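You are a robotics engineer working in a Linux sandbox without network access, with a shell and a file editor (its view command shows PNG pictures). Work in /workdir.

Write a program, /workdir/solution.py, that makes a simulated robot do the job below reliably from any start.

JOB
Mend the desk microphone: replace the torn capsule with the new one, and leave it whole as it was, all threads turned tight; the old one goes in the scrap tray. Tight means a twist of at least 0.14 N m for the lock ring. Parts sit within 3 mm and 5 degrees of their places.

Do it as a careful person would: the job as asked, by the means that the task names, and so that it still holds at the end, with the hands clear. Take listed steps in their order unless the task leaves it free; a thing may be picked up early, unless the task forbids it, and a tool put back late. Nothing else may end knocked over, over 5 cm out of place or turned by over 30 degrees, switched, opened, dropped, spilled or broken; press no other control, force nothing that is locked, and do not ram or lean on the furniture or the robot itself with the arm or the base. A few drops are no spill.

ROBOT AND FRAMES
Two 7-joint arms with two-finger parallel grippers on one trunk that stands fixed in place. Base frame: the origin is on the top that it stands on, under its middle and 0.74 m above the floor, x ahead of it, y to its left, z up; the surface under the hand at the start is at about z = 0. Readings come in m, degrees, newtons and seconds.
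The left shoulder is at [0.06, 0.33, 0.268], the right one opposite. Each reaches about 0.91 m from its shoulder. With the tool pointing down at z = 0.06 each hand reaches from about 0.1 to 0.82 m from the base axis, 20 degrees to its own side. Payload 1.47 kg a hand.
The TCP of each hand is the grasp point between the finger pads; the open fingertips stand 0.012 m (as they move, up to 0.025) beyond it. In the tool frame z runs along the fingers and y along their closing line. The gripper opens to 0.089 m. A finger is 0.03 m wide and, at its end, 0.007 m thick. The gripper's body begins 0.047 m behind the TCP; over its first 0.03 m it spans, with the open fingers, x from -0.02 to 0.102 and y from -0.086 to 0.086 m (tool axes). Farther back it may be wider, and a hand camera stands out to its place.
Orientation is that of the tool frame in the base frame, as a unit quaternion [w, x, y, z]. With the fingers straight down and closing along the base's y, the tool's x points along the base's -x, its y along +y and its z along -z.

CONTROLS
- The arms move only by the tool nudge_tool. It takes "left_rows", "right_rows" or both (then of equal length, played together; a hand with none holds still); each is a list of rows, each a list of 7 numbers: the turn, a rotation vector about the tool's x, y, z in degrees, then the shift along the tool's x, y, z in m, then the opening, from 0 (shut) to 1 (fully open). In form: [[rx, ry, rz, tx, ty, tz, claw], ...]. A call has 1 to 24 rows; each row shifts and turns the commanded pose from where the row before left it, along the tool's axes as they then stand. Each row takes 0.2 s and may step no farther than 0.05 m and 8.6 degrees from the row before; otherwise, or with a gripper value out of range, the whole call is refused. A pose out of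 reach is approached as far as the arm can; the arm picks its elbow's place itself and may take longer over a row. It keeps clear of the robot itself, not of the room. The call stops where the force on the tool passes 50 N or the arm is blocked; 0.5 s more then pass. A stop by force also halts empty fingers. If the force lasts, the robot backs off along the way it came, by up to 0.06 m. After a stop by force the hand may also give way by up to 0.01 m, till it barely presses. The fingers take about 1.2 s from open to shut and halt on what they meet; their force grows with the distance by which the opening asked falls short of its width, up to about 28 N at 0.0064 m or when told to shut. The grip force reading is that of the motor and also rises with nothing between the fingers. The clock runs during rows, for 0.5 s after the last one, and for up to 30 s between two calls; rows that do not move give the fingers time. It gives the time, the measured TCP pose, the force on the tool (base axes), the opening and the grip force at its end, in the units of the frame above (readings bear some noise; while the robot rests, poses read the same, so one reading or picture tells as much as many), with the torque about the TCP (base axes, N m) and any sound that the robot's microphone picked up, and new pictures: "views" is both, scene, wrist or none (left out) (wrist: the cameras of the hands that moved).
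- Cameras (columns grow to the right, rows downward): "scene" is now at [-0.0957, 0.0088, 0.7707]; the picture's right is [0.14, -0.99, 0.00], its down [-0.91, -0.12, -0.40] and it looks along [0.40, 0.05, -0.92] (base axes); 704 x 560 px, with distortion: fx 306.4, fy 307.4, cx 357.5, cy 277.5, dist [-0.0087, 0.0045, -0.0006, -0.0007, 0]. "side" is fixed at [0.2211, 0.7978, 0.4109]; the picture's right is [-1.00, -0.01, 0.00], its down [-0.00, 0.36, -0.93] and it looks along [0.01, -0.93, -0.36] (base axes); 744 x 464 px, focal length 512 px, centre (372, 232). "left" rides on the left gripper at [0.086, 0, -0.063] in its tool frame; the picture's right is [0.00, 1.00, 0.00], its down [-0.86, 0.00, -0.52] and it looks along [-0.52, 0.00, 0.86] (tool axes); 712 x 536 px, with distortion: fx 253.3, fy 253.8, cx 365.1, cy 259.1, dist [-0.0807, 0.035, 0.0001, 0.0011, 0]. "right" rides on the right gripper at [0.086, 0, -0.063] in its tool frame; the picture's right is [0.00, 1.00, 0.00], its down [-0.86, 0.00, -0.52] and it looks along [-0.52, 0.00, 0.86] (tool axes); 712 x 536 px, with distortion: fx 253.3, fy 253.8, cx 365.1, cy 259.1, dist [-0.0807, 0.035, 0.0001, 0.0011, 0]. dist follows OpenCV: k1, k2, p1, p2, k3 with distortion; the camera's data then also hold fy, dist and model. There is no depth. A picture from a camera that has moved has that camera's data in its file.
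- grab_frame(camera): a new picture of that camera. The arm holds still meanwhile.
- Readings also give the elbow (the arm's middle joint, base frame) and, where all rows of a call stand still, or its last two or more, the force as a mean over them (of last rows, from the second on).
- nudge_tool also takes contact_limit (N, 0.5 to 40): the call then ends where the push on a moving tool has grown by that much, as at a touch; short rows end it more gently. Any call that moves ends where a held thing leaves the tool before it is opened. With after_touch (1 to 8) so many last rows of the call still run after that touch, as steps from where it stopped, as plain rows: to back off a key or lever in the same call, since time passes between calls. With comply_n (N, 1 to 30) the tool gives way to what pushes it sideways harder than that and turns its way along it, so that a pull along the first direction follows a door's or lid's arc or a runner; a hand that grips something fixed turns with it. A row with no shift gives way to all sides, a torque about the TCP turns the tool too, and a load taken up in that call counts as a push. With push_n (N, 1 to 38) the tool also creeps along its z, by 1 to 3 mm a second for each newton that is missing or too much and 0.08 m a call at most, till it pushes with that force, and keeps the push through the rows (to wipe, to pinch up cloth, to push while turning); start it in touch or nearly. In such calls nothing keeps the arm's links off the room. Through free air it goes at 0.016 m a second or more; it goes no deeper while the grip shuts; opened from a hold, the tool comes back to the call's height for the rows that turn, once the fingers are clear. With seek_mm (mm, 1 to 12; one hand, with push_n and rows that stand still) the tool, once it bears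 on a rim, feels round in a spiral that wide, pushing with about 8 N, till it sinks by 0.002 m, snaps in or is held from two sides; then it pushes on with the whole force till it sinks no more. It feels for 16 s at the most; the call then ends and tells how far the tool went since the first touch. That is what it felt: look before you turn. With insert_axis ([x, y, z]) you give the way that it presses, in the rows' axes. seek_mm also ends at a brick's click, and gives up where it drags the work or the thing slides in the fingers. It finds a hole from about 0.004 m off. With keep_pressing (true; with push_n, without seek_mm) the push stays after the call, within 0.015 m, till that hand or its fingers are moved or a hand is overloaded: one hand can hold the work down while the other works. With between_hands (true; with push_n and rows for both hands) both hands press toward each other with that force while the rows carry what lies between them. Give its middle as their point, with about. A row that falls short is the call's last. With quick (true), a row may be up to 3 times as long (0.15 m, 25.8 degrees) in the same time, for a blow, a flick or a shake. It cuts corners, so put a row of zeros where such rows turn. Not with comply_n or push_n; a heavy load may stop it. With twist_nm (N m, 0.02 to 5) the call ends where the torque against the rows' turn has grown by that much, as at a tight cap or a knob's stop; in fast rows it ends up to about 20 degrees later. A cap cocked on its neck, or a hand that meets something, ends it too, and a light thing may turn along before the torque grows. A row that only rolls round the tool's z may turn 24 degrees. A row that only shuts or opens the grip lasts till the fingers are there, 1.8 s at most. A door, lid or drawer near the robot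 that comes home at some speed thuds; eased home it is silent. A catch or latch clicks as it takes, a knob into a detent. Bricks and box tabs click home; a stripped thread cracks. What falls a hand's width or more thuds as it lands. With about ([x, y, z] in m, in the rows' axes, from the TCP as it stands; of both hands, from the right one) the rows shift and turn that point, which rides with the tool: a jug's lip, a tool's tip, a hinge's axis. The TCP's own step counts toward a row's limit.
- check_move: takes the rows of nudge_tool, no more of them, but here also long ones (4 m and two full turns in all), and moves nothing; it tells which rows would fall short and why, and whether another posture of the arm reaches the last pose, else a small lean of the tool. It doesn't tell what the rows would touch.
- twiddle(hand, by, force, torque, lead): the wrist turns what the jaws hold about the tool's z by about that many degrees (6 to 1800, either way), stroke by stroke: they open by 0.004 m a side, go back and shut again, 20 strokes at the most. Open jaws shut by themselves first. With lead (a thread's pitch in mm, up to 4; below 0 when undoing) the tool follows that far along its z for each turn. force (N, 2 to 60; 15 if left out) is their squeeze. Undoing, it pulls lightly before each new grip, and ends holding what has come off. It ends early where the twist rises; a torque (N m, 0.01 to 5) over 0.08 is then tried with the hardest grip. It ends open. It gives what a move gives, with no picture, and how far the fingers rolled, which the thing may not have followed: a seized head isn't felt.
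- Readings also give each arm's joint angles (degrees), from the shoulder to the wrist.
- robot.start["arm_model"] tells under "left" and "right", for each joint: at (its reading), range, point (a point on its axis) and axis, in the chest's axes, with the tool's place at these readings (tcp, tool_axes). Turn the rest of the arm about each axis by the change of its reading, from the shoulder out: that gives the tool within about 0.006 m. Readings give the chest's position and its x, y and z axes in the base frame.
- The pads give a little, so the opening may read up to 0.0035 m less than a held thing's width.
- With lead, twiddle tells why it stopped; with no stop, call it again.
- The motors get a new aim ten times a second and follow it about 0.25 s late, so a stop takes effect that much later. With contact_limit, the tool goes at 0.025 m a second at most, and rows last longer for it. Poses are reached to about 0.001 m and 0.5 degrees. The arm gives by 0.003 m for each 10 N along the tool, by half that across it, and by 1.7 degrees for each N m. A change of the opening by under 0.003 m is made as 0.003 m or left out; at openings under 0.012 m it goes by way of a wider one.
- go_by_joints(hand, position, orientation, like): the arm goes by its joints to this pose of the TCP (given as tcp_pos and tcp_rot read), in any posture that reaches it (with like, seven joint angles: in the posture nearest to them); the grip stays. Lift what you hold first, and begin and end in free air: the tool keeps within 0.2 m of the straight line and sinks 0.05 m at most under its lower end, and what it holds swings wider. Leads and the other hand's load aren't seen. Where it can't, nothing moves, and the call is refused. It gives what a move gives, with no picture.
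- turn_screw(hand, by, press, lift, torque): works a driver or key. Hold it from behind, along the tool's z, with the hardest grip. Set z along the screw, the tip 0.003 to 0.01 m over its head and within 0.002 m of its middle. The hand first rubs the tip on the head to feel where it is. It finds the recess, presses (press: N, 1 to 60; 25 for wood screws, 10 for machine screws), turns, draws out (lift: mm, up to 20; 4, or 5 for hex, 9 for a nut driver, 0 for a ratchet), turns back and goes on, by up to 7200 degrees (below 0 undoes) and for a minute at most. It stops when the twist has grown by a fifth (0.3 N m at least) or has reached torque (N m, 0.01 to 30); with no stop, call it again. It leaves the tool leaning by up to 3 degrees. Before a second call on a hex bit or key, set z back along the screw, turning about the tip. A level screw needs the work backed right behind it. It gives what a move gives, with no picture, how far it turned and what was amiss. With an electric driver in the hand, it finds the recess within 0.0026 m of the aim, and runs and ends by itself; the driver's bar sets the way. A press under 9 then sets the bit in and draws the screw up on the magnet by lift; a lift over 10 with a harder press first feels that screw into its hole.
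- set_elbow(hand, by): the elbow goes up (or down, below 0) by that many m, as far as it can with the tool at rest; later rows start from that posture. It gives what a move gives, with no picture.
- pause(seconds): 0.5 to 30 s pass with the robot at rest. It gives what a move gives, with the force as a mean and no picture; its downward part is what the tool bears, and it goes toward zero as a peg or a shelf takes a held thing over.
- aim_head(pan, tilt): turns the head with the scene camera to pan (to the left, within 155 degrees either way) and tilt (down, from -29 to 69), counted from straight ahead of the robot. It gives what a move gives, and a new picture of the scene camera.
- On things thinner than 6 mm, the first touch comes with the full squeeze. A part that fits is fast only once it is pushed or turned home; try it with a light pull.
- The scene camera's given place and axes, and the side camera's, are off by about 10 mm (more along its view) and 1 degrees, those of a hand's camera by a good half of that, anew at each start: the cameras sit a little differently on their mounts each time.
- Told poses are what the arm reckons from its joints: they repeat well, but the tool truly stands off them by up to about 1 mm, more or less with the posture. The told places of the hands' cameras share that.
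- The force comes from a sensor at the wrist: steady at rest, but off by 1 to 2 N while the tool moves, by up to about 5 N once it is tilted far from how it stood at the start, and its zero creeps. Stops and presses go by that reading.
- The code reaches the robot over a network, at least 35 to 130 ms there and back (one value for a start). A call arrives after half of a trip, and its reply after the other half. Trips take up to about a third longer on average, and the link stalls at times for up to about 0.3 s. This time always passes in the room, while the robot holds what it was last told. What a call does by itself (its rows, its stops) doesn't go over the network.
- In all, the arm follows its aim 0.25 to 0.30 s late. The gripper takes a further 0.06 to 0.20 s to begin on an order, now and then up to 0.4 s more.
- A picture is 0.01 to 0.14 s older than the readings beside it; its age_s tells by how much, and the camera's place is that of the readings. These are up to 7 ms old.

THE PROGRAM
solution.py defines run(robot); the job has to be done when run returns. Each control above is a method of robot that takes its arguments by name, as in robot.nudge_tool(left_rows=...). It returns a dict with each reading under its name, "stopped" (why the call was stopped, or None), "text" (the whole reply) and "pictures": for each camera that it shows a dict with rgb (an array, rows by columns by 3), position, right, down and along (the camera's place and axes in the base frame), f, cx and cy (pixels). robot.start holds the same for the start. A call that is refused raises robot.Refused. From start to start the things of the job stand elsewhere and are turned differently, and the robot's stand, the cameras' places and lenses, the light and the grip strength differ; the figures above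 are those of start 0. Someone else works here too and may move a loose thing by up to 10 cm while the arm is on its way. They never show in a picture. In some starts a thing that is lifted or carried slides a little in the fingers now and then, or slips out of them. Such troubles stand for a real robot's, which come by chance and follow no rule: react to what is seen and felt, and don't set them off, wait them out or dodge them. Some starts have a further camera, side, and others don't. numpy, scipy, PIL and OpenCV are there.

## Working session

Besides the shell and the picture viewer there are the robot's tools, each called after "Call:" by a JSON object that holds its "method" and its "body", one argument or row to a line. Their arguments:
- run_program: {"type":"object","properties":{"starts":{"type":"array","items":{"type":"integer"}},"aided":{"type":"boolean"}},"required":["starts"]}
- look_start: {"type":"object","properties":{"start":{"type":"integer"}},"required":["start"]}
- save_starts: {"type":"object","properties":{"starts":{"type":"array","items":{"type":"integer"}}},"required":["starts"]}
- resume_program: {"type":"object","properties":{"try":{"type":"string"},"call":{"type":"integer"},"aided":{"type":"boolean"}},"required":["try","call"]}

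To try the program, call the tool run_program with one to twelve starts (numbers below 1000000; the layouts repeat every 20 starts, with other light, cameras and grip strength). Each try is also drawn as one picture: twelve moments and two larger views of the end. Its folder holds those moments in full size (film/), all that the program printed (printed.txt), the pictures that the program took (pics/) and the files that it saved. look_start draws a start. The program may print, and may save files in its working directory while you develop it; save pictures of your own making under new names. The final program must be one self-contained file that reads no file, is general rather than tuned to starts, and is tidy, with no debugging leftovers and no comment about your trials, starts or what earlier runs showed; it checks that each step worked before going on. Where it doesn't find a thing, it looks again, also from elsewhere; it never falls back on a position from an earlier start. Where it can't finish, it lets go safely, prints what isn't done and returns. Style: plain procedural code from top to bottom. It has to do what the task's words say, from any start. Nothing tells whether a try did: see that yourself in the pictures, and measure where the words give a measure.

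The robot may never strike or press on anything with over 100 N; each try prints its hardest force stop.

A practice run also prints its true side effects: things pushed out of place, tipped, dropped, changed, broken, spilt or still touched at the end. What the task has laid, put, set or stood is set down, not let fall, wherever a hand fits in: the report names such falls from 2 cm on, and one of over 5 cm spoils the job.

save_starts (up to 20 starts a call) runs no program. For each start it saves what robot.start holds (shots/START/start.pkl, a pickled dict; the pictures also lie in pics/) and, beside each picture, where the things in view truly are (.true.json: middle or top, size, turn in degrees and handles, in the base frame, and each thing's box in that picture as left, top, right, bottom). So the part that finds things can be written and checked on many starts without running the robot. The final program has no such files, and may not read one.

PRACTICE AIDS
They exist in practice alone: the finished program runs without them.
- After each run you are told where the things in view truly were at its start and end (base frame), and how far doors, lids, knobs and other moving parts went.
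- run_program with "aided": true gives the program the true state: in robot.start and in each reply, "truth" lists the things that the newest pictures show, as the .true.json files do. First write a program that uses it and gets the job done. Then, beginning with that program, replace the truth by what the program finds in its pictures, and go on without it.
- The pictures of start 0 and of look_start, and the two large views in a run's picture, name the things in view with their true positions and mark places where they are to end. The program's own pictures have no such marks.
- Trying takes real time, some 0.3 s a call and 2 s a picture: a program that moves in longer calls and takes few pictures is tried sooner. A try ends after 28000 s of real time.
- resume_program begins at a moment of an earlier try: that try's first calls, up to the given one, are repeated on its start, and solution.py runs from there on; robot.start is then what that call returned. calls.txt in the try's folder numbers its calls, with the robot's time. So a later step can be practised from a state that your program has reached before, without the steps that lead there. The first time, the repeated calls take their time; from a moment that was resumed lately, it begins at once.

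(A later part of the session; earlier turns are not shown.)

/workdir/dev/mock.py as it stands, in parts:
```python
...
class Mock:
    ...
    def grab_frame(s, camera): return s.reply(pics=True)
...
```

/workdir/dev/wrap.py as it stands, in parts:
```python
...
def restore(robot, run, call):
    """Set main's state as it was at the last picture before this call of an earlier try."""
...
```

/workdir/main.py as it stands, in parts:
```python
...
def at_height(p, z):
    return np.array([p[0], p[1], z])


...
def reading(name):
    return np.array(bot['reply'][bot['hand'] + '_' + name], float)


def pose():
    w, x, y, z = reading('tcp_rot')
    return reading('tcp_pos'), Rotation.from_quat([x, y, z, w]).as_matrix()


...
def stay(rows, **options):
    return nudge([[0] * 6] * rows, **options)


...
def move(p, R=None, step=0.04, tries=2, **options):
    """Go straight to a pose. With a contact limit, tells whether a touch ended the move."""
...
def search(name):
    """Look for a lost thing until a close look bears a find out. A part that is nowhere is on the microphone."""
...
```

```bash
cd /workdir; cat dev/c.sh; cat dev/wrap.py; grep -n "Could not" runs/044_start248/log.txt; wc -l runs/044_start248/log.txt
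```

```text
sed -E 's/ +/ /g; s/the force on the tool changed by as much as was asked; the c/force/; s/hover_over_microphone/hom/; s/take_from_table/tft/; s/attempt>//; s/set_aside_for_fitting/saff/; s/><genexpr>//; s/ Tz=-?0\.0[01]?\b//; s/ F=\[-?0\.[0-9], -?0\.[0-9], -?0\.[0-9]\]//' | cut -c1-${1:-170}
"""Development wrapper: logs calls, and can replace main's vision by the truth."""
import contextlib, sys, pickle, os, traceback, time, numpy as np
sys.path.insert(0, '/workdir')
import main as m
np.set_printoptions(precision=4, suppress=True, linewidth=200)
SAVE = True
DROPS = 0
LOW = True
LINES = 6
ALWAYS = []
CARRIES = [(m.NEW, 'prepare'), (m.RING, 'remove'), (m.GRILLE, 'remove'), (m.SCREEN, 'remove'), (m.TORN, 'remove'), (m.TORN, 'scrap'), (m.NEW, 'fit'), (m.SCREEN, 'fit'), (m.GRILLE, 'fit'), (m.RING, 'fit')]
class Proxy:
    def __init__(s, robot):
        s.robot = robot; s.start = robot.start; s.Refused = robot.Refused; s.n = 0; s.truth = {}; s.tag = ''
        s.rng = np.random.default_rng(int(1e4 * abs(sum(robot.start['left_tcp_pos']) + sum(robot.start['pictures']['scene']['position']))) if robot.start.get('pictures', {}).get('scene') else 0)
        s.plan = [CARRIES[i] for i in s.rng.choice(len(CARRIES), DROPS, replace=False)] + list(ALWAYS)
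    def drop(s, name, k, fr):
        held = m.bot.get('held')
        if not held or not any(n == held['name'] and st in fr for n, st in s.plan): return None
        h = m.bot['hand']; p, R = m.pose(); part = s.rng.uniform(.1, .9)
        if LOW:
            if name != 'nudge_tool' or fr[-1] != 'move' or fr[-2] not in ('take_off', 'take_from_table'): return None
            v = R.T @ m.UP * s.rng.uniform(.025, .065) / 3; s.n += 1
            s.robot.nudge_tool(**{h + '_rows': [[0, 0, 0, *map(float, v), 0]] * 3}); v = np.zeros(3)
        elif name == 'go_by_joints':
            q0 = m.reading('joint angles'); q = q0 + part * (np.array(k['like']) - q0); p1, R1 = m.chain(h, q)[2:]; x, y, z, w = m.Rotation.from_matrix(R1).as_quat()
            s.robot.go_by_joints(hand=h, position=p1.tolist(), orientation=[w, x, y, z], like=q.tolist())
            v = np.array(k['position']) - p1; v = R1.T @ v / np.linalg.norm(v) * s.rng.uniform(0, .02); s.n += 1
        elif name == 'nudge_tool' and s.rng.random() < .15 and len(k[h + '_rows']) > 1 and any(k[h + '_rows'][0][3:6]) and not k.get('push_n'):
            rows = k[h + '_rows']; s.robot.nudge_tool(**{**k, h + '_rows': rows[:max(1, int(part * len(rows)))]}); v = np.zeros(3); s.n += 1
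        else: return None
        s.plan = [(n, st) for n, st in s.plan if not (n == held['name'] and st in fr)]
        c = (held['width'] + .012) / .089
        r = s.robot.nudge_tool(**{h + '_rows': [[0, 0, 0, *map(float, v), c]] * 3 + [[0] * 6 + [c]] * 2 + [[0] * 7]})
        print('DROPPED', held['name'], 'in', '>'.join(fr[1:3] + fr[-2:]), 'at', np.round(r[h + '_tcp_pos'], 2), [l for l in r['text'].split('\n') if 'heard' in l])
        return dict(r, stopped='the held thing left the tool')
    def __getattr__(s, name):
        def f(**k):
            fr = [x.name for x in traceback.extract_stack()[:-1] if x.filename.endswith('main.py') and x.name not in ('act', 'nudge', 'run', 'stay')]
            try:
                r = s.drop(name, k, fr) or getattr(s.robot, name)(**k)
            except s.robot.Refused as e:
                s.n += 1; print(s.n, 'REFUSED', name, '>'.join(fr), str(e)[:200], 'from', m.reading('joint angles'), 'to', np.round(k.get('like', 0), 1)); raise
            s.n += 1
            h = k.get('hand') or ('left' if 'left_rows' in k else 'right' if 'right_rows' in k else m.bot['hand'])
            o = {a: b for a, b in k.items() if a not in ('left_rows', 'right_rows', 'hand', 'position', 'orientation', 'like')}
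            if h + '_tcp_pos' in r:
                snd = [l for l in r['text'].split('\n') if 'heard' in l]
                w, x, y, z = r[h + '_tcp_rot']; R = m.Rotation.from_quat([x, y, z, w]).as_matrix()
                print(f"{s.n} [{r['clock']:.0f}] {h[0]} {'>'.join(fr[-4:])} {' '.join(f'{a}={b}' for a, b in o.items())} p={np.array(r[h+'_tcp_pos'])} y={m.yaw_of(R):.0f} F={r[h+'_contact_force']} Tz={r[h+'_wrist_torque'][2]} op={r[h+'_opening']}",
                      ('STOP ' + r['stopped'].split('): ')[-1][:60]) if r['stopped'] else '', *snd, 'SHORT' if 'short' in r['text'] else '')
            if 'truth' in r and r.get('pictures'):
                s.truth = {t['name']: {'centre': t.get('top'), 'tilt': 0, 'foot_top_z': 0, **t} for t in r['truth']}
            if SAVE and r.get('pictures'):
                for cam, pic in r['pictures'].items():
                    meta = dict(cam=cam, call=s.n, where=fr, truth=r.get('truth'), stack=list(m.stack), held=m.bot['held'], things={a: dict(b) for a, b in m.things.items()},
                                reply={a: b for a, b in {**m.bot['reply'], **r}.items() if a not in ('pictures', 'truth')}, pic={a: b for a, b in pic.items() if a != 'rgb'}, tag=s.tag, mounts=dict(m.bot['mounts']), fitter=m.bot.get('fitter'))
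                    pickle.dump(meta, open(f'meta_{s.n + 1:03d}_{cam}.pkl', 'wb'))
            return r
        return f

def from_truth(name, t):
    c = m.at_height(t['centre'], 0)
    if name == m.LEAFLET:
        return m.thing_at(c - m.heading(t['yaw'] + 90) * t['size'][1] / 2, t['yaw'])
    if name in (m.MIC, m.TRAY):
        return m.thing_at(c, t['yaw'])
    if 45 < t['tilt'] < 135:
        edge = name in m.CAPSULES and (t['rest'] == m.ON_EDGE if 'rest' in t else abs(t['tilt'] - 80) < 2.5 and t['centre'][2] > .011)
        u = t.get('u', t['yaw'] - 90 * (not edge) + 180 * edge)
        return m.thing_at(c + (m.PARTS[name]['waist'] - m.PARTS[name]['height'] / 2) * m.heading(u), u, m.ON_EDGE if edge else m.LYING)
    return m.thing_at(c, t['yaw'], m.UPSIDE_DOWN if t['tilt'] > 90 else m.STANDING)
def show(name):
    t = m.bot['robot'].truth.get(name)
    print('    TRUTH', name, t and (t['centre'], 'yaw', t['yaw'], 'tilt', t['tilt'], t['foot_top_z']))
def t_survey(_):
    m.act('aim_head', pan=0, tilt=66)
    T = m.bot['robot'].truth
    import layouts
    L = min((layouts.truth(i) for i in range(20)), key=lambda L: np.linalg.norm(np.array(L[m.MIC]['centre']) - T[m.MIC]['centre']))
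    T = {**L, **T}
    for hand in m.SIDE: m.raise_arm(hand)
    for n in (m.MIC, m.TRAY, m.LEAFLET, m.NEW):
        show(n); m.things[n] = from_truth(n, T[n])
    m.things[m.MIC]['yaw'] = None
def t_measure(name):
    m.bot['robot'].tag = name
    m.bot['robot'].grab_frame(camera=m.bot['hand']); show(name)
    if m.bot['held']:
        t = m.bot['robot'].truth.get(m.bot['held']['name']); p, R = m.pose()
        if t: print('    HELD', t['name'], 'centre in tool', 1000 * R.T @ (t['centre'] - p), 'tilt', t['tilt'], 'yaw-hand', round(t['yaw'] - m.yaw_of(R)))
    if name not in m.bot['robot'].truth:
        raise m.lost(name, 'not seen')
    new = from_truth(name, m.bot['robot'].truth[name])
    if name == m.MIC or name in (m.RING, m.GRILLE, m.SCREEN) and not m.is_tipped(new): new['yaw'] = m.things[name]['yaw']
    elif name in m.CAPSULES and not m.is_tipped(new): new['yaw'] += 180 * round((m.things[name]['yaw'] - new['yaw']) / 180)
    m.things[name] = new
def t_measure_blade():
    m.bot['robot'].tag = 'blade'
    m.bot['robot'].grab_frame(camera=m.bot['hand']); show(m.MIC)
    m.things[m.MIC]['yaw'] = m.bot['robot'].truth[m.MIC]['yaw'] + (np.random.choice([-5, 5]) if m.TORN in m.stack else 0)
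def t_search(name):
    m.bot['robot'].tag = 'search ' + name
    m.bot['robot'].grab_frame(camera=m.bot['hand']); show(name)
    for h in (m.bot['hand'], m.other(m.bot['hand'])): m.raise_arm(h)
    m.bot['working'] = None
    m.bot['robot'].grab_frame(camera='scene'); show(name)
    t = m.bot['robot'].truth.get(name)
    if name in m.stack: m.stack.remove(name)
    if name in m.PARTS and (t is None or t['foot_top_z'][0] > 0.05): m.stack.append(name); del m.things[name]
    else: m.things[name] = from_truth(name, t)
    m.use(m.bot['fitter'])
def t_calibrate():
    hand = m.bot['hand']; m.bot['mounts'][hand] = 0
    middle = m.yaws_for(hand, m.things[m.MIC]['pos'])[0]
    for turn, height in ((-120, .3), (-120, m.HOVER), (0, m.HOVER), (0, .3), (120, .3), (120, m.HOVER)):
        m.fly_over(m.things[m.MIC]['pos'], height, [middle + turn + d for d in (0, -25, 25, -50, 50)]); t_measure(m.MIC)
def pull_capsule():
    m.things[m.MIC]['yaw'] = m.yaw_of(m.pose()[1])
    for limit in (7, 11, 15, 18, 21):
        if not m.nudge([[0, 0, 0, 0, 0, -0.001]] * 16, contact_limit=limit): print('PULL below', limit); return
    raise m.Trouble('the capsule does not come off')
WORD = {m.STANDING: '', m.LYING: 'lying', m.ON_EDGE: 'on edge', m.UPSIDE_DOWN: 'upside down'}
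def error(name, t, T):
    """centre error in mm, yaw error, same rest"""
    g = from_truth(name, T); c = t['pos']
    if name in m.PARTS: R, foot = m.frame(name, t); c = foot + R[:, 2] * m.PARTS[name]['height'] / 2
    dy = 0 if m.is_round(name, t) else (t['yaw'] - g['yaw'] + 90) % 180 - 90
    return 1000 * (c - T['centre'])[:2], dy, g['rest'] == t['rest'] or not m.is_tipped(g) and not m.is_tipped(t)
def seen(name, t):
    T = m.bot['robot'].truth.get(name)
    if t is None or T is None or name == m.LEAFLET:
        print('    SEEN' if t else 'UNSEEN', name, t and (t['pos'], round(float(t['yaw'])), WORD[t['rest']], round(float(t.get('score', 0)), 2)), 'truth', T and (T['centre'], T['tilt'])); return
    e, dy, same = error(name, t, T)
    bad = not same or abs(dy) > 12 or np.linalg.norm(e) > (5 if m.bot['hand'] in m.bot['mounts'] and m.bot['working'] else 50)
    print('MISSEEN' if bad else '    SEEN', name, 'err %.1f %.1f yaw %.1f' % (*e, dy), WORD[t['rest']], 'score %.2f' % t.get('score', 0), 'truth', T['centre'], 'tilt', T['tilt'])
    if m.bot['held']:
        t = m.bot['robot'].truth.get(m.bot['held']['name']); p, R = m.pose()
        if t: print('    HELD', t['name'], 'centre in tool', (1000 * R.T @ (t['centre'] - p)).round(1), 'tilt', t['tilt'], 'yaw-hand', round(t['yaw'] - m.yaw_of(R)))
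def watch():
    find, blade = m.find, m.measure_blade
    def w_find(view, name, *a):
        t = find(view, name, *a); seen(name, t); return t
    def w_blade():
        before = m.things[m.MIC]['yaw']; blade(); T = m.bot['robot'].truth.get(m.MIC)
        if T: print('    SEEN blade err %.1f' % ((m.things[m.MIC]['yaw'] - T['yaw'] + 90) % 180 - 90), 'before', before and round((before - T['yaw'] + 90) % 180 - 90, 1))
    m.find, m.measure_blade = w_find, w_blade
def aided(*names):
    for n in names: setattr(m, n, globals()['t_' + n])
    m.STEPS[1] = (m.survey, *m.STEPS[1][1:])
def run(robot, log='log.txt'):
    t0 = time.process_time()
    P = Proxy(robot); out = sys.stdout
    with open(log, 'w', buffering=1) as f, contextlib.redirect_stdout(f):
        try:
            m.run(P)
        except Exception:
            traceback.print_exc(file=sys.stdout)
        print('END calls', P.n, 'clock %.0f' % m.bot['reply']['clock'], 'cpu %.0f' % (time.process_time() - t0))
    L = [l.rstrip()[:150] for l in open(log) if l.strip() and not l[0].isdigit() and not l.startswith(('    TRUTH', '    HELD', '    SEEN', 'PULL'))]
    print('\n'.join(L[-LINES:]))
def restore(robot, run, call):
    """Set main's state as it was at the last picture before this call of an earlier try."""
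    import glob
    f = max((f for f in glob.glob(f'/workdir/runs/{run}/meta_*.pkl') if int(f.split('_')[-2]) <= call + 1), key=lambda f: int(f.split('_')[-2]))
    d = pickle.load(open(f, 'rb')); start = pickle.load(open('/workdir/shots/0/start.pkl', 'rb')); P = Proxy(robot); P.n = call
    m.bot.update(robot=P, reply=robot.start, arms={}, mounts=dict(d.get('mounts', {})), claw=dict.fromkeys(m.SIDE, 1.0), working=d['cam'], hand=d['cam'], fitter=d.get('fitter', d['cam']), held=d['held'], snapped=False, failed=[], missed={}, fallen=set(), taken_at={})
    m.things.clear(); m.things.update(d['things']); m.stack[:] = d['stack']
    for hand in m.SIDE:
        arm = m.bot['arms'][hand] = {key: np.array(value, float) for key, value in start['arm_model'][hand].items()}
        arm['point'] += start['chest position']; arm['tcp'] += start['chest position']
        m.bot['claw'][hand] = robot.start[hand + '_opening'] / .089 if robot.start[hand + '_grip_force'] < 8 else 0
    return P
34:Could not stand the new capsule up yet: the fingers did not close on the new capsule.
325:Could not screw the lock ring tight yet: the lock ring does not go onto its seat.
354:Could not screw the lock ring tight yet: the lock ring does not go onto its seat.
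442 runs/044_start248/log.txt
```

```bash
cd /workdir && sed -n 300,400p runs/044_start248/log.txt | bash dev/c.sh 190
```

```text
304 [474] r fit>is_seated>move contact_limit=2 p=[0.076 0.1615 0.177 ] y=175 op=0.0 STOP force 
305 [475] r fit>rise>move p=[0.0762 0.161 0.2148] y=175 op=0.0 
306 [478] r fit>tft>jaws p=[0.0761 0.1614 0.2148] y=175 op=0.0772 
307 [479] r tft>travel>rise>move p=[0.0765 0.1609 0.3001] y=175 op=0.0772 
308 [482] r fit>tft>travel>swing p=[0.1999 0.0902 0.2996] y=-108 op=0.0772 
309 [484] r fit>tft>travel>move p=[0.1999 0.0899 0.0818] y=-109 op=0.0772 
 SEEN lock ring err 1.5 2.8 yaw 0.0 score 0.34 truth [0.199, 0.089, 0.008] tilt 0
311 [484] r fit>tft>move p=[0.2015 0.0922 0.0459] y=-108 op=0.0772 
312 [486] r fit>tft>move contact_limit=4 p=[0.2005 0.091 0.0299] y=-109 op=0.0772 
313 [487] r fit>tft>centre_ring>roll p=[0.2005 0.0914 0.03 ] y=-19 op=0.0772 
314 [489] r fit>tft>centre_ring>jaws p=[0.2004 0.0913 0.0309] y=-19 F=[-0.1, -1.5, 3.6] op=0.0568 
315 [490] r fit>tft>centre_ring>jaws p=[0.2005 0.0914 0.0297] y=-19 op=0.0772 
316 [493] r fit>tft>centre_ring>move p=[0.2005 0.0915 0.03 ] y=-108 op=0.0772 
317 [495] r fit>tft>close_on>jaws p=[0.2005 0.0916 0.0309] y=-108 F=[0.1, 1.0, 2.1] Tz=0.02 op=0.0568 
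318 [496] r fit>tft>move p=[0.2001 0.0916 0.0789] y=-108 op=0.0568 
319 [498] r put_on>hom>travel>swing p=[0.1443 0.1397 0.2051] y=-143 F=[0.5, -0.4, -1.0] op=0.0568 
320 [500] r put_on>hom>travel>swing p=[0.0755 0.1614 0.2404] y=-177 op=0.0568 
 SEEN microphone body err 1.1 -0.3 yaw 0.0 score 0.33 truth [0.075, 0.162, 0.053] tilt 0
 HELD lock ring centre in tool [ 5.5 -0.2 23.4] tilt 0 yaw-hand 2
322 [501] r fit>put_on>move p=[0.077 0.1619 0.2352] y=-177 op=0.0568 
323 [504] r fit>put_on>move contact_limit=2 p=[0.0758 0.1619 0.177 ] y=-177 op=0.0568 STOP force 
324 [522] r fit>put_on>feel_way_in push_n=7 seek_mm=4 p=[0.0751 0.1581 0.164 ] y=-178 F=[-0.7, 4.7, 5.0] op=0.0568 
325 [539] r fit>put_on>feel_way_in push_n=7 seek_mm=4 p=[0.0721 0.1621 0.1619] y=-177 F=[5.5, -2.7, 8.8] op=0.0568 
326 [556] r fit>put_on>feel_way_in push_n=7 seek_mm=4 p=[0.0742 0.1618 0.1615] y=-178 F=[-1.1, -1.1, 6.2] op=0.0568 
327 [557] r fit>put_on>feel_way_in push_n=1 comply_n=1 p=[0.0741 0.1607 0.1616] y=-178 op=0.0568 
Could not screw the lock ring tight yet: the lock ring does not go onto its seat.
328 [558] r draw_back>rise>move p=[0.0741 0.1598 0.2394] y=-178 F=[0.3, -0.2, -1.0] op=0.0568 
329 [560] r set_aside>put_down>travel>swing p=[0.1428 0.1375 0.2111] y=-143 F=[0.7, -0.1, -1.1] op=0.0568 
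330 [561] r set_aside>put_down>travel>swing p=[0.2006 0.0896 0.0911] y=-108 op=0.0568 
331 [562] r draw_back>set_aside>put_down>move p=[0.1998 0.0905 0.0659] y=-109 op=0.0568 
332 [564] r draw_back>set_aside>put_down>move contact_limit=2 p=[0.1997 0.0903 0.0409] y=-109 F=[0.6, 0.0, -1.0] op=0.0568 STOP force 
333 [565] r draw_back>set_aside>put_down>move contact_limit=4 p=[0.2001 0.0905 0.031 ] y=-108 Tz=0.03 op=0.0568 STOP force 
334 [566] r draw_back>set_aside>put_down>jaws p=[0.2001 0.0905 0.0309] y=-108 op=0.0808 
335 [567] r set_aside>put_down>rise>move p=[0.2 0.0896 0.0814] y=-108 op=0.0808 
336 [569] r fit>tft>jaws p=[0.2 0.0898 0.081 ] y=-108 op=0.0767 
337 [570] r fit>tft>travel>swing p=[0.2 0.0898 0.081 ] y=-108 op=0.0767 
 SEEN lock ring err 1.5 2.1 yaw 0.0 score 0.34 truth [0.201, 0.095, 0.008] tilt 0
339 [570] r fit>tft>move p=[0.2023 0.0974 0.046 ] y=-108 op=0.0767 
340 [572] r fit>tft>move contact_limit=4 p=[0.2024 0.097 0.0298] y=-108 op=0.0767 
341 [573] r fit>tft>centre_ring>roll p=[0.2029 0.0967 0.0299] y=161 op=0.0767 
342 [575] r fit>tft>centre_ring>jaws p=[0.2029 0.0967 0.0308] y=161 F=[0.0, -2.2, 4.6] op=0.0568 
343 [577] r fit>tft>centre_ring>jaws p=[0.2029 0.0968 0.0298] y=161 op=0.0767 
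344 [580] r fit>tft>centre_ring>move p=[0.2025 0.0971 0.0299] y=-108 op=0.0767 
345 [582] r fit>tft>close_on>jaws p=[0.2024 0.0972 0.03 ] y=-108 op=0.0568 
346 [582] r fit>tft>move p=[0.2018 0.0966 0.0799] y=-108 op=0.0568 
347 [584] r put_on>hom>travel>swing p=[0.145 0.1426 0.2055] y=-143 op=0.0568 
348 [586] r put_on>hom>travel>swing p=[0.0757 0.1622 0.2403] y=-177 F=[0.7, -0.4, -1.0] op=0.0568 
 SEEN microphone body err 0.9 -0.4 yaw 0.0 score 0.33 truth [0.075, 0.162, 0.053] tilt 0
 HELD lock ring centre in tool [ 1.2 0.3 22.3] tilt 0 yaw-hand 3
350 [587] r fit>put_on>move p=[0.076 0.1609 0.2352] y=-177 F=[0.6, -0.2, -1.0] op=0.0568 
351 [590] r fit>put_on>move contact_limit=2 p=[0.0758 0.1617 0.1648] y=-177 op=0.0568 STOP force 
352 [603] r fit>put_on>feel_way_in push_n=7 seek_mm=4 p=[0.0724 0.1606 0.1426] y=-178 F=[1.4, -0.1, 0.7] op=0.0568 STOP it sank and bears again, or is held from two sides; the comm 
353 [611] r fit>put_on>feel_way_in push_n=7 seek_mm=4 p=[0.0742 0.1603 0.1419] y=-177 Tz=0.02 op=0.0568 STOP it sank and bears again, or is held from two sides; the comm 
354 [612] r fit>put_on>feel_way_in push_n=1 comply_n=1 p=[0.0743 0.1606 0.1418] y=-177 F=[-0.1, -0.3, 1.7] op=0.0568 
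Could not screw the lock ring tight yet: the lock ring does not go onto its seat.
355 [613] r draw_back>rise>move p=[0.0747 0.1598 0.2397] y=-177 F=[0.6, -0.1, -1.3] op=0.0568 
356 [615] r set_aside>put_down>travel>swing p=[0.1412 0.137 0.2116] y=-143 F=[0.5, -0.6, -1.0] op=0.0568 
357 [617] r set_aside>put_down>travel>swing p=[0.2002 0.0901 0.0895] y=-109 F=[0.3, -0.4, -1.4] op=0.0568 
358 [617] r draw_back>set_aside>put_down>move p=[0.1994 0.0899 0.0653] y=-109 op=0.0568 
359 [618] r draw_back>set_aside>put_down>move contact_limit=2 p=[0.2 0.0899 0.0642] y=-109 F=[0.7, -0.4, -1.3] op=0.0568 STOP force 
360 [620] r draw_back>set_aside>put_down>move contact_limit=4 p=[0.2006 0.0908 0.0557] y=-109 op=0.0568 STOP force 
361 [621] r draw_back>set_aside>put_down>jaws p=[0.2006 0.0908 0.0556] y=-109 op=0.0813 
362 [622] r set_aside>put_down>rise>move p=[0.1999 0.0898 0.0815] y=-108 op=0.0813 
363 [625] r raise_arm>travel>swing p=[ 0.2936 -0.2208 0.6009] y=-155 op=0.0813 
364 [626] r fit>tft>jaws p=[ 0.2937 -0.2205 0.6007] y=-155 op=0.0772 
365 [629] r fit>tft>travel>swing p=[0.1995 0.0901 0.0802] y=-108 F=[0.7, 0.0, -1.0] op=0.0772 
 SEEN lock ring err 0.2 1.3 yaw 0.0 score 0.18 truth [0.2, 0.093, 0.008] tilt 0
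367 [630] r fit>tft>move p=[0.2007 0.0949 0.047 ] y=-109 op=0.0772 
368 [631] r fit>tft>move contact_limit=4 p=[0.2004 0.0932 0.0292] y=-109 op=0.0772 
369 [632] r fit>tft>centre_ring>roll p=[0.2 0.0937 0.0296] y=-18 op=0.0772 
370 [634] r fit>tft>centre_ring>jaws p=[0.1998 0.0935 0.0301] y=-18 op=0.0568 
371 [635] r fit>tft>centre_ring>jaws p=[0.1998 0.0935 0.03 ] y=-18 op=0.0772 
372 [638] r fit>tft>centre_ring>move p=[0.2006 0.095 0.0297] y=-109 op=0.0772 
373 [640] r fit>tft>close_on>jaws p=[0.2007 0.0951 0.0297] y=-109 op=0.0568 
374 [641] r fit>tft>move p=[0.2001 0.093 0.0797] y=-109 F=[0.5, -0.5, -1.2] op=0.0568 
375 [643] r put_on>hom>travel>swing p=[0.1438 0.1405 0.205 ] y=-143 F=[0.5, -0.2, -1.1] op=0.0568 
376 [645] r put_on>hom>travel>swing p=[0.0755 0.1613 0.2405] y=-177 Tz=0.02 op=0.0568 
 SEEN microphone body err 1.1 -0.1 yaw 0.0 score 0.32 truth [0.075, 0.162, 0.053] tilt 0
 HELD lock ring centre in tool [-1.5 0.2 21.5] tilt 0 yaw-hand 3
378 [646] r fit>put_on>move p=[0.0771 0.1624 0.2347] y=-177 F=[0.7, -0.3, -1.0] op=0.0568 
379 [652] r fit>put_on>move contact_limit=2 p=[0.077 0.1616 0.1096] y=-177 Tz=0.02 op=0.0568 STOP force 
380 [653] r fit>put_on>jaws p=[0.078 0.1618 0.1094] y=-177 op=0.0772 
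381 [654] r fit>tighten>grip_ring>jaws p=[0.078 0.1618 0.1095] y=-177 op=0.0772 
382 [655] r fit>tighten>grip_ring>roll p=[0.0778 0.1625 0.1096] y=-112 op=0.0772 
383 [656] r fit>tighten>grip_ring>move p=[0.0756 0.1611 0.1084] y=-112 op=0.0772 
384 [658] r grip_ring>close_on_microphone>close_on>jaws p=[0.0752 0.1614 0.1088] y=-112 F=[-2.2, -0.2, -0.4] op=0.0568 
385 [660] r fit>tighten>turn_ring>roll twist_nm=0.12 p=[0.0755 0.1617 0.1084] y=118 F=[-2.5, -0.2, -0.5] Tz=0.03 op=0.0568 
386 [662] r fit>tighten>ring_holds p=[0.0754 0.1616 0.1084] y=118 F=[-2.4, 4.6, -8.8] Tz=0.03 op=0.0568 
387 [663] r fit>tighten>ring_holds p=[0.0755 0.1617 0.1084] y=118 F=[-2.6, 0.0, -0.8] Tz=0.02 op=0.0568 
388 [664] r fit>tighten>grip_ring>jaws p=[0.0764 0.162 0.1085] y=118 op=0.0767 
389 [666] r fit>tighten>grip_ring>roll p=[0.0764 0.1619 0.1086] y=-112 op=0.0767 
390 [667] r fit>tighten>grip_ring>move p=[0.0752 0.1607 0.1083] y=-112 op=0.0767 
391 [668] r grip_ring>close_on_microphone>close_on>jaws p=[0.075 0.1608 0.1085] y=-112 Tz=-0.02 op=0.056 
392 [672] r fit>tighten>turn_ring>roll twist_nm=0.12 p=[0.075 0.1625 0.1082] y=118 F=[-0.3, 2.7, -0.7] Tz=0.03 op=0.056 
393 [674] r fit>tighten>grip_ring>jaws p=[0.0751 0.1617 0.1079] y=118 Tz=0.02 op=0.0772 
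394 [675] r fit>tighten>grip_ring>roll p=[0.0746 0.1616 0.1081] y=-111 op=0.0772 
395 [676] r fit>tighten>grip_ring>move p=[0.0755 0.1613 0.1093] y=-113 F=[0.6, -0.2, -1.0] op=0.0772 
396 [678] r grip_ring>close_on_microphone>close_on>jaws p=[0.0752 0.1615 0.1094] y=-112 F=[0.4, -1.2, 1.7] op=0.0565 
397 [681] r fit>tighten>turn_ring>roll twist_nm=0.12 p=[0.0753 0.1618 0.1091] y=117 F=[0.7, 2.5, -0.8] Tz=0.03 op=0.0565 
398 [682] r fit>tighten>grip_ring>jaws p=[0.0753 0.1615 0.1091] y=118 op=0.0767 
399 [684] r fit>tighten>grip_ring>roll p=[0.0756 0.1609 0.1091] y=-112 op=0.0767 
```

```bash
cd /workdir && for r in 208 228; do n=$(grep -n "Could not screw" runs/044_start$r/log.txt | head -1 | cut -d: -f1); sed -n "$((n-16)),$((n+1))p" runs/044_start$r/log.txt | bash dev/c.sh 190; echo; done
```

```text
302 [484] r fit>tft>travel>swing p=[0.2001 0.1197 0.2998] y=-107 op=0.0764 
303 [486] r fit>tft>travel>move p=[0.1994 0.1203 0.0808] y=-108 op=0.0764 
 SEEN lock ring err -0.5 3.0 yaw 0.0 score 0.30 truth [0.201, 0.12, 0.008] tilt 0
305 [486] r fit>tft>move p=[0.201 0.1231 0.046 ] y=-107 op=0.0764 
306 [488] r fit>tft>move contact_limit=4 p=[0.2004 0.1229 0.0304] y=-107 op=0.0764 
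307 [490] r fit>tft>close_on>jaws p=[0.2001 0.1225 0.0301] y=-107 op=0.0568 
308 [491] r fit>tft>move p=[0.2007 0.1228 0.0801] y=-107 op=0.0568 
309 [493] r put_on>hom>travel>swing p=[0.1421 0.1565 0.207 ] y=-144 op=0.0568 
310 [494] r put_on>hom>travel>swing p=[0.0742 0.1651 0.2399] y=179 op=0.0568 
 SEEN microphone body err -0.1 1.5 yaw 0.0 score 0.32 truth [0.074, 0.164, 0.053] tilt 0
 HELD lock ring centre in tool [-2.2 0. 21.9] tilt 0 yaw-hand -318
312 [495] r fit>put_on>move p=[0.0731 0.1663 0.2353] y=178 op=0.0568 
313 [499] r fit>put_on>move contact_limit=2 p=[0.0738 0.1658 0.1651] y=178 op=0.0568 STOP force 
314 [502] r fit>put_on>feel_way_in push_n=7 seek_mm=4 p=[0.0741 0.1643 0.1582] y=178 F=[0.4, -0.5, 1.0] op=0.0568 STOP it sank and bears again, or is held from two sides; the comm 
315 [519] r fit>put_on>feel_way_in push_n=7 seek_mm=4 p=[0.0729 0.1666 0.157 ] y=-180 F=[3.0, -8.9, 9.7] Tz=0.04 op=0.0568 
316 [521] r fit>put_on>feel_way_in push_n=1 comply_n=1 p=[0.0725 0.1652 0.1581] y=-180 op=0.0568 
Could not screw the lock ring tight yet: the lock ring does not go onto its seat.
317 [522] r draw_back>rise>move p=[0.0727 0.1646 0.2401] y=-180 op=0.0568 

303 [513] r fit>tft>move contact_limit=4 p=[0.2314 0.1507 0.0307] y=-110 op=0.0764 
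304 [514] r fit>tft>centre_ring>roll p=[0.2316 0.1507 0.0306] y=160 op=0.0764 
305 [516] r fit>tft>centre_ring>jaws p=[0.2316 0.151 0.0311] y=160 F=[0.0, 0.8, 1.0] op=0.0569 
306 [518] r fit>tft>centre_ring>jaws p=[0.2314 0.1511 0.0302] y=160 op=0.0768 
307 [521] r fit>tft>centre_ring>move p=[0.2301 0.15 0.0303] y=-110 op=0.0768 
308 [523] r fit>tft>close_on>jaws p=[0.2302 0.15 0.0305] y=-109 op=0.0569 
309 [524] r fit>tft>move p=[0.2309 0.1498 0.0795] y=-109 op=0.0569 
310 [526] r put_on>hom>travel>swing p=[0.1558 0.1688 0.2098] y=-143 op=0.0569 
311 [527] r put_on>hom>travel>swing p=[0.0746 0.1617 0.2406] y=-177 op=0.0569 
 SEEN microphone body err 0.9 -0.3 yaw 0.0 score 0.32 truth [0.074, 0.162, 0.053] tilt 0
 HELD lock ring centre in tool [ 2.4 -0.2 22.6] tilt 0 yaw-hand 48
313 [529] r fit>put_on>move p=[0.0743 0.1618 0.2346] y=-177 op=0.0569 
314 [532] r fit>put_on>move contact_limit=2 p=[0.0748 0.162 0.1649] y=-177 op=0.0569 STOP force 
315 [550] r fit>put_on>feel_way_in push_n=7 seek_mm=4 p=[0.0709 0.16 0.1591] y=-179 F=[3.9, 2.1, 7.4] op=0.0569 
316 [567] r fit>put_on>feel_way_in push_n=7 seek_mm=4 p=[0.0725 0.1583 0.1583] y=-180 F=[1.0, 3.0, 6.3] op=0.0569 
317 [568] r fit>put_on>feel_way_in push_n=1 comply_n=1 p=[0.0727 0.1583 0.1584] y=-180 F=[0.4, 2.8, 1.9] Tz=0.02 op=0.0569 
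Could not screw the lock ring tight yet: the lock ring does not go onto its seat.
318 [570] r draw_back>rise>move p=[0.0724 0.1572 0.2386] y=-180 F=[-0.2, -0.2, -1.0] op=0.0569 
```

```bash
cd /workdir && cat > dev/ringstat.py <<'EOF'
import glob,re,sys,numpy as np
np.set_printoptions(precision=1,suppress=True)
for f in sorted(glob.glob('runs/0*_start*/log.txt')):
    if int(f[5:8])<int(sys.argv[1]): continue
    L=open(f).read().split('\n')
    for i,l in enumerate(L):
        if 'HELD '+sys.argv[2] in l and 'microphone body err' in L[i-1]:
            held=np.array(re.search(r'\[(.*?)\]',l).group(1).split(),float)
            err=np.array(re.search(r'err (\S+) (\S+)',L[i-1]).groups(),float)
            mic=np.array(eval(re.search(r'truth (\[.*?\])',L[i-1]).group(1)))
            zs=[];p0=None
            for k in L[i+1:i+12]:
                if 'put_on' not in k or 'jaws' in k: break
                p=np.array(re.search(r'p=\[(.*?)\]',k).group(1).split(),float); y=float(re.search(r' y=(\S+)',k).group(1))
                if 'contact_limit' in k: p0=p; yaw=y
                if p0 is not None: zs.append(round(p[2]*1000))
            if p0 is None: continue
            tx=-np.array([np.cos(np.radians(yaw)),np.sin(np.radians(yaw))]); ty=np.array([tx[1],-tx[0]])
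            off=1000*(p0[:2]-mic[:2])+held[0]*tx+held[1]*ty
            print(f[5:-8],'L',int(f.split('start')[1].split('/')[0])%20,'held',held,'micerr',err,'off',np.array([off@tx,off@ty]),'z',zs)
EOF
python3 dev/ringstat.py 38 'lock ring' | awk '{print}' | sed -E 's/ +/ /g' > /tmp/ring.txt; wc -l /tmp/ring.txt; grep -vE "z \[1(09|10|08)\]" /tmp/ring.txt; ls runs/044_start248/pics | tail -5
```

```text
84 /tmp/ring.txt
038_start120 L 0 held [-1. -0.8 21.9] micerr [-0.2 -0.8] off [-0.8 -0.9] z [115, 109]
038_start121 L 1 held [-0.1 0.1 22.1] micerr [2.4 0.2] off [-0.4 1.9] z [165, 109]
038_start122 L 2 held [-1. 0.7 22.2] micerr [-0.3 0.6] off [-1.1 0.6] z [117, 109]
038_start124 L 4 held [-2. 0.3 20.5] micerr [ 1. -0.8] off [-1.3 -0.1] z [115, 108]
038_start125 L 5 held [-0.5 -0.4 22.6] micerr [ 0.4 -1.4] off [-2.5 1. ] z [164, 159, 132, 122, 113]
038_start126 L 6 held [-0.9 0.1 21.1] micerr [-1.3 -2.2] off [-3.5 -0.4] z [165, 109]
038_start127 L 7 held [-2.8 0. 21.9] micerr [1.6 0.1] off [-1. 1.4] z [117, 109]
038_start128 L 8 held [-0.7 -0.2 21.6] micerr [-0.6 0.5] off [-2. -0.5] z [164, 109]
038_start129 L 9 held [-2. -0.5 22.4] micerr [-0. -0.5] off [-2.1 -0.3] z [115, 110]
038_start130 L 10 held [-1.6 -0.5 20.6] micerr [-1. 1.] off [-2.7 -0.3] z [114, 109]
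039_start132 L 12 held [-2.2 -0.1 22.7] micerr [-0.7 0.1] off [-3.8 1. ] z [167, 161, 159, 147, 146, 146]
039_start132 L 12 held [-1.6 0. 21.1] micerr [-0.6 -0.4] off [-1.1 -0.7] z [165, 109]
039_start133 L 13 held [-1.1 0.5 21.6] micerr [ 0.3 -0.8] off [-0.9 1.9] z [166, 110]
039_start134 L 14 held [ 0.4 0. 21.5] micerr [ 0. -1.1] off [-1. 0.5] z [115, 109]
039_start135 L 15 held [-1.3 0.4 21.9] micerr [ 1. -0.7] off [-0.7 1.2] z [115, 109]
039_start137 L 17 held [-0.5 -0.2 21.2] micerr [0.8 1.3] off [ 1.1 -1.4] z [117, 108]
039_start140 L 0 held [-1.7 -0. 22.2] micerr [-1.2 0.9] off [-1.2 -1.5] z [118, 110]
039_start141 L 1 held [-2.1 -0.2 21.8] micerr [-0.7 0.3] off [-1.1 -1.1] z [113, 109]
039_start142 L 2 held [-3.4 0.3 21.3] micerr [2. 0.9] off [-2. 2.2] z [165, 109]
039_start143 L 3 held [-1.1 -0. 22.4] micerr [-0.2 1.6] off [-0.3 -0.7] z [116, 110]
040_start144 L 4 held [-3.8 -0.2 23.1] micerr [1.4 0. ] off [-2.7 -2.1] z [167, 160, 121, 113]
040_start145 L 5 held [-1.5 0.1 21. ] micerr [ 0.5 -0.9] off [-1.3 0.7] z [117, 109]
040_start147 L 7 held [ 0.5 0.8 22.5] micerr [0.6 0.9] off [1.5 1.3] z [165, 110]
040_start152 L 12 held [-1.7 -0.2 21. ] micerr [-1.1 -1.5] off [-1. 1.9] z [164, 109]
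040_start153 L 13 held [ 1. 0. 20.7] micerr [ 0.1 -1.9] off [-1.1 1.8] z [116, 109]
040_start155 L 15 held [-1.7 0.6 22.2] micerr [-0.8 1.4] off [-1. -1.3] z [134, 110]
041_start156 L 16 held [-1.8 -0.1 21.3] micerr [ 1.8 -0.8] off [-1.7 2.1] z [164, 118, 112, 110]
041_start157 L 17 held [-1.1 -0.3 21.7] micerr [-1.7 -0. ] off [-2.7 -1.3] z [167, 110]
041_start158 L 18 held [-0.1 -0. 23.1] micerr [-0.4 0.4] off [-1.3 0.2] z [119, 112]
041_start159 L 19 held [-1.2 -0.7 22.2] micerr [-0.2 -0.3] off [-1.6 0. ] z [115, 110]
041_start160 L 0 held [-1.9 0.3 22.8] micerr [-1. 0.8] off [-1. -0.] z [166, 110]
041_start161 L 1 held [-1.9 -0. 22.1] micerr [0.6 1.9] off [-0. -0.7] z [115, 109]
041_start162 L 2 held [-3.1 -0.2 21.8] micerr [1.7 1.8] off [-1.2 0.9] z [127, 110]
041_start163 L 3 held [-1.3 0.1 22.4] micerr [-0.7 -1.9] off [-3. 1.] z [165, 110]
041_start165 L 5 held [-1.1 0.6 22.9] micerr [-0. -0.3] off [-1.9 1.2] z [165, 111]
041_start166 L 6 held [-2.3 -0.2 22.1] micerr [-1.2 1.1] off [-0.5 -1.8] z [165, 110]
041_start171 L 11 held [-3.7 0.6 21.9] micerr [2. 1.1] off [-0.9 1.5] z [116, 109]
042_start167 L 7 held [-1.4 0. 21.8] micerr [-1. -0.7] off [-1.8 -0.2] z [165, 158, 121, 108]
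042_start168 L 8 held [-2.6 0. 21.8] micerr [-1.1 1.1] off [-3.9 -0.9] z [166, 158, 156, 157]
042_start168 L 8 held [-3.2 0.3 21.9] micerr [-1.1 1. ] off [-4.5 -1.1] z [165, 121, 117, 108]
042_start169 L 9 held [-1.6 -0.4 22.5] micerr [ 0. -1.7] off [-2. -0.4] z [115, 110]
042_start170 L 10 held [-2.7 0.4 21.5] micerr [-0. -0.6] off [-2.7 0.5] z [114, 109]
042_start173 L 13 held [-1.6 0.5 22. ] micerr [0.7 0.8] off [-1.1 1.6] z [127, 109]
042_start175 L 15 held [-1.8 0.2 22.7] micerr [-1. 0.] off [-1.9 0.2] z [165, 111]
042_start176 L 16 held [-7.1 0.2 22. ] micerr [-0.1 -0.7] off [-7.1 0.5] z [178, 163, 114, 109]
042_start177 L 17 held [-1.5 0.1 21.7] micerr [ 0.9 -0.4] off [-1.3 1.2] z [115, 110]
042_start178 L 18 held [ 0.1 -0.3 21.1] micerr [2. 0.9] off [2.3 1. ] z [165, 110]
042_start179 L 19 held [-3.2 -0.2 21.4] micerr [-0. 1.3] off [-0.8 -1.2] z [115, 108]
043_start180 L 0 held [ 0.3 0.5 21.2] micerr [-1.1 0.2] off [ 0.2 -0.4] z [164, 132, 116, 108]
043_start181 L 1 held [ 0.2 0.6 21.6] micerr [-0.1 -1.2] off [-1.4 0.9] z [118, 108]
043_start182 L 2 held [ 1.1 -0.5 21.8] micerr [-0.6 -0.5] off [-0.5 -1.7] z [115, 109]
043_start183 L 3 held [-3.5 -0.9 22. ] micerr [-0.3 -0.8] off [-2. -1.2] z [165, 160, 158, 115, 107]
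043_start184 L 4 held [ 0.5 0.1 21.2] micerr [-0.1 -0.5] off [2.4 0.5] z [165, 159, 158, 159]
043_start184 L 4 held [-3.1 -0.1 22.5] micerr [ 0.1 -0.5] off [-2.1 -0.6] z [118, 109]
043_start185 L 5 held [ 0.1 -0.8 20.9] micerr [ 1.8 -0.6] off [0.6 0.4] z [115, 108]
043_start186 L 6 held [ 1.4 0.1 22.2] micerr [-0.7 -1.5] off [-1.5 0.3] z [117, 110]
043_start187 L 7 held [ 0.1 -1. 21.1] micerr [ 0.7 -0.8] off [-0.1 0.2] z [115, 110]
043_start188 L 8 held [-0.9 0.1 20.7] micerr [ 0.9 -1. ] off [-0.1 1.7] z [114, 107]
043_start189 L 9 held [-1. -0.1 21.5] micerr [ 0.5 -1. ] off [-1.9 1.2] z [116, 109]
043_start190 L 10 held [-9.1 0.3 21.6] micerr [-0.2 -0.7] off [-7.1 1. ] z [177, 162, 161, 162]
043_start192 L 12 held [-0. 0.3 21. ] micerr [-0.8 2. ] off [-1.7 -0.5] z [117, 108]
044_start194 L 14 held [ 0.7 -0.7 21.4] micerr [ 0.5 -1. ] off [-0.2 -0.1] z [115, 109]
044_start204 L 4 held [ 0.2 -0.3 21.7] micerr [-0.5 -0. ] off [-1.5 1.1] z [117, 109]
044_start206 L 6 held [-0.4 0.4 21.7] micerr [-0.4 1.6] off [ 1. -0.1] z [117, 109]
044_start207 L 7 held [-0. -0.3 21. ] micerr [-1.3 0.5] off [-0.9 -1.9] z [117, 109]
044_start208 L 8 held [-2.2 0. 21.9] micerr [-0.1 1.5] off [-2.5 -1.8] z [165, 158, 157, 158]
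044_start208 L 8 held [-0.1 0.7 21.8] micerr [-0.1 1.3] off [-0.9 0.8] z [115, 106]
044_start210 L 10 held [ 1.5 0.2 22.6] micerr [-1. 1.6] off [0.2 0.3] z [111]
044_start214 L 14 held [ 0.2 0.3 20.8] micerr [ 0.4 -0.5] off [0.7 0.2] z [115, 109]
044_start219 L 19 held [-1.2 -0.2 21.4] micerr [ 0.5 -1.7] off [-2.3 1.3] z [114, 109]
044_start228 L 8 held [ 2.4 -0.2 22.6] micerr [ 0.9 -0.3] off [ 3.2 -0.2] z [165, 159, 158, 158]
044_start228 L 8 held [ 0.2 -0.3 21.5] micerr [ 1.4 -0.5] off [2.2 0.2] z [164, 119, 115, 108]
044_start248 L 8 held [ 5.5 -0.2 23.4] micerr [ 1.1 -0.3] off [ 6.3 -0.1] z [177, 164, 162, 162, 162]
044_start248 L 8 held [ 1.2 0.3 22.3] micerr [ 0.9 -0.4] off [2. 0.6] z [165, 143, 142, 142]
395_right.png
413_right.json
413_right.png
425_right.json
425_right.png
```

```bash
cd /workdir && for n in 'mesh grille' 'pop screen' 'new capsule'; do echo "== $n"; python3 dev/ringstat.py 41 "$n" | sed -E 's/ +/ /g' > /tmp/s.txt; wc -l < /tmp/s.txt; sed -E 's/.* z //' /tmp/s.txt | tr '\n' ' '; echo; done; grep -n "HELD lock ring" -A4 runs/044_start214/log.txt | tail -6 | bash dev/c.sh
```

```text
== mesh grille
49
[181, 141, 129] [181, 130] [130] [178, 130] [180, 129] [129] [182, 130] [182, 130] [130] [132] [135, 130] [135, 130] [135, 129] [130] [182, 130] [135, 130] [136, 129] [136, 130] [129] [134, 130] [194, 146, 146, 146] [135, 130] [135, 130] [177, 132] [168, 130] [135, 130] [148, 130] [129] [136, 136, 136] [182, 131] [180, 130] [135, 130] [174, 129] [182, 129] [135, 130] [179, 131] [135, 130] [140, 134, 134, 134] [130] [135, 130] [181, 129] [145, 129] [135, 130] [180, 131] [130] [130] [188, 137, 137, 137] [130] [151, 133, 129] 
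== pop screen
48
[133, 128] [159, 128] [132, 128] [165, 128] [128] [132, 128] [158, 127] [133, 128] [132, 128] [133, 128] [132, 127] [133, 128] [150, 128] [133, 128] [127] [128] [160, 128] [134, 128] [133, 128] [132, 128] [156, 128] [128] [146, 128] [133, 128] [124] [132, 128] [128] [129] [125] [128] [154, 123] [139, 128] [134, 128] [131, 128] [133, 128] [134, 128] [147, 128] [133, 128] [132, 128] [133, 128] [133, 128] [159, 128] [133, 128] [128] [132, 128] [133, 128] [133, 128] [128] 
== new capsule
0

229: HELD lock ring centre in tool [ 0.2 0.3 20.8] tilt 0 yaw-hand 72
230-228 [387] r fit>put_on>move p=[0.143 0.1146 0.2352] y=-101 F=[0.0, 0.3, -1.1] Tz=0.02 op=0.0568 
231-229 [393] r fit>put_on>move contact_limit=2 p=[0.142 0.1165 0.1146] y=-101 F=[-0.8, -1.5, 0.4] op=0.0568 STOP force 
232-230 [403] r fit>put_on>feel_way_in push_n=7 seek_mm=4 p=[0.1418 0.1156 0.1088] y=-102 op=0.0561 STOP it sank and bears again, or is held from two sides; the comm 
233-231 [404] r fit>put_on>jaws p=[0.1418 0.1156 0.1087] y=-102 Tz=0.02 op=0.0772 
```

```bash
cd /workdir && cp main.py dev/main_v7.py && cat > solution.py <<'EOF'
import sys; sys.path.insert(0,'/workdir/dev'); import wrap, numpy as np
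m = wrap.m; wrap.SAVE = False
def run(robot):
    import contextlib, io
    out = sys.stdout
    with open('log.txt', 'w', buffering=1) as f, contextlib.redirect_stdout(f):
        P = wrap.restore(robot, '044_start214', 228)
        p0, R = m.pose()
        p0 = np.array([0.1425, 0.1155, 0.19])
        for off in ((3,0),(-3,0),(0,3),(0,-3),(2.5,2.5),(-2.5,2.5),(6,0),(-6,0),(-9,0),(0,5)):
            p = p0 + R @ [off[0]/1000, off[1]/1000, 0]
            m.move(p, R); m.stay(2)
            F0, T0 = m.reading('contact_force'), m.reading('wrist_torque')
            hit = m.move(m.at_height(p, 0.15), R, contact_limit=2)
            res = []
            for force in (0, 4, 7):
                if force and hit: m.stay(5, push_n=force)
                F, T = m.reading('contact_force') - F0, m.reading('wrist_torque') - T0
                res.append('z %.4f F %s T %s r %s' % (m.pose()[0][2], (R.T @ F).round(1), (R.T @ T).round(3), (1000 * R.T @ np.cross(F, T) / max(F @ F, .1)).round(0)))
            print(off, 'at', (1000 * R.T @ (m.pose()[0] - p0)).round(1)[:2], hit, *res, sep='\n   ', file=out)
            m.move(p, R)
        r = P.grab_frame(camera='right')
        print([(t['name'], t['centre'], t['tilt']) for t in r['truth'] if 'centre' in t], m.pose()[0], file=out)
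        print(r['text'][:100], file=out)
EOF
```

```text
(no output)
```

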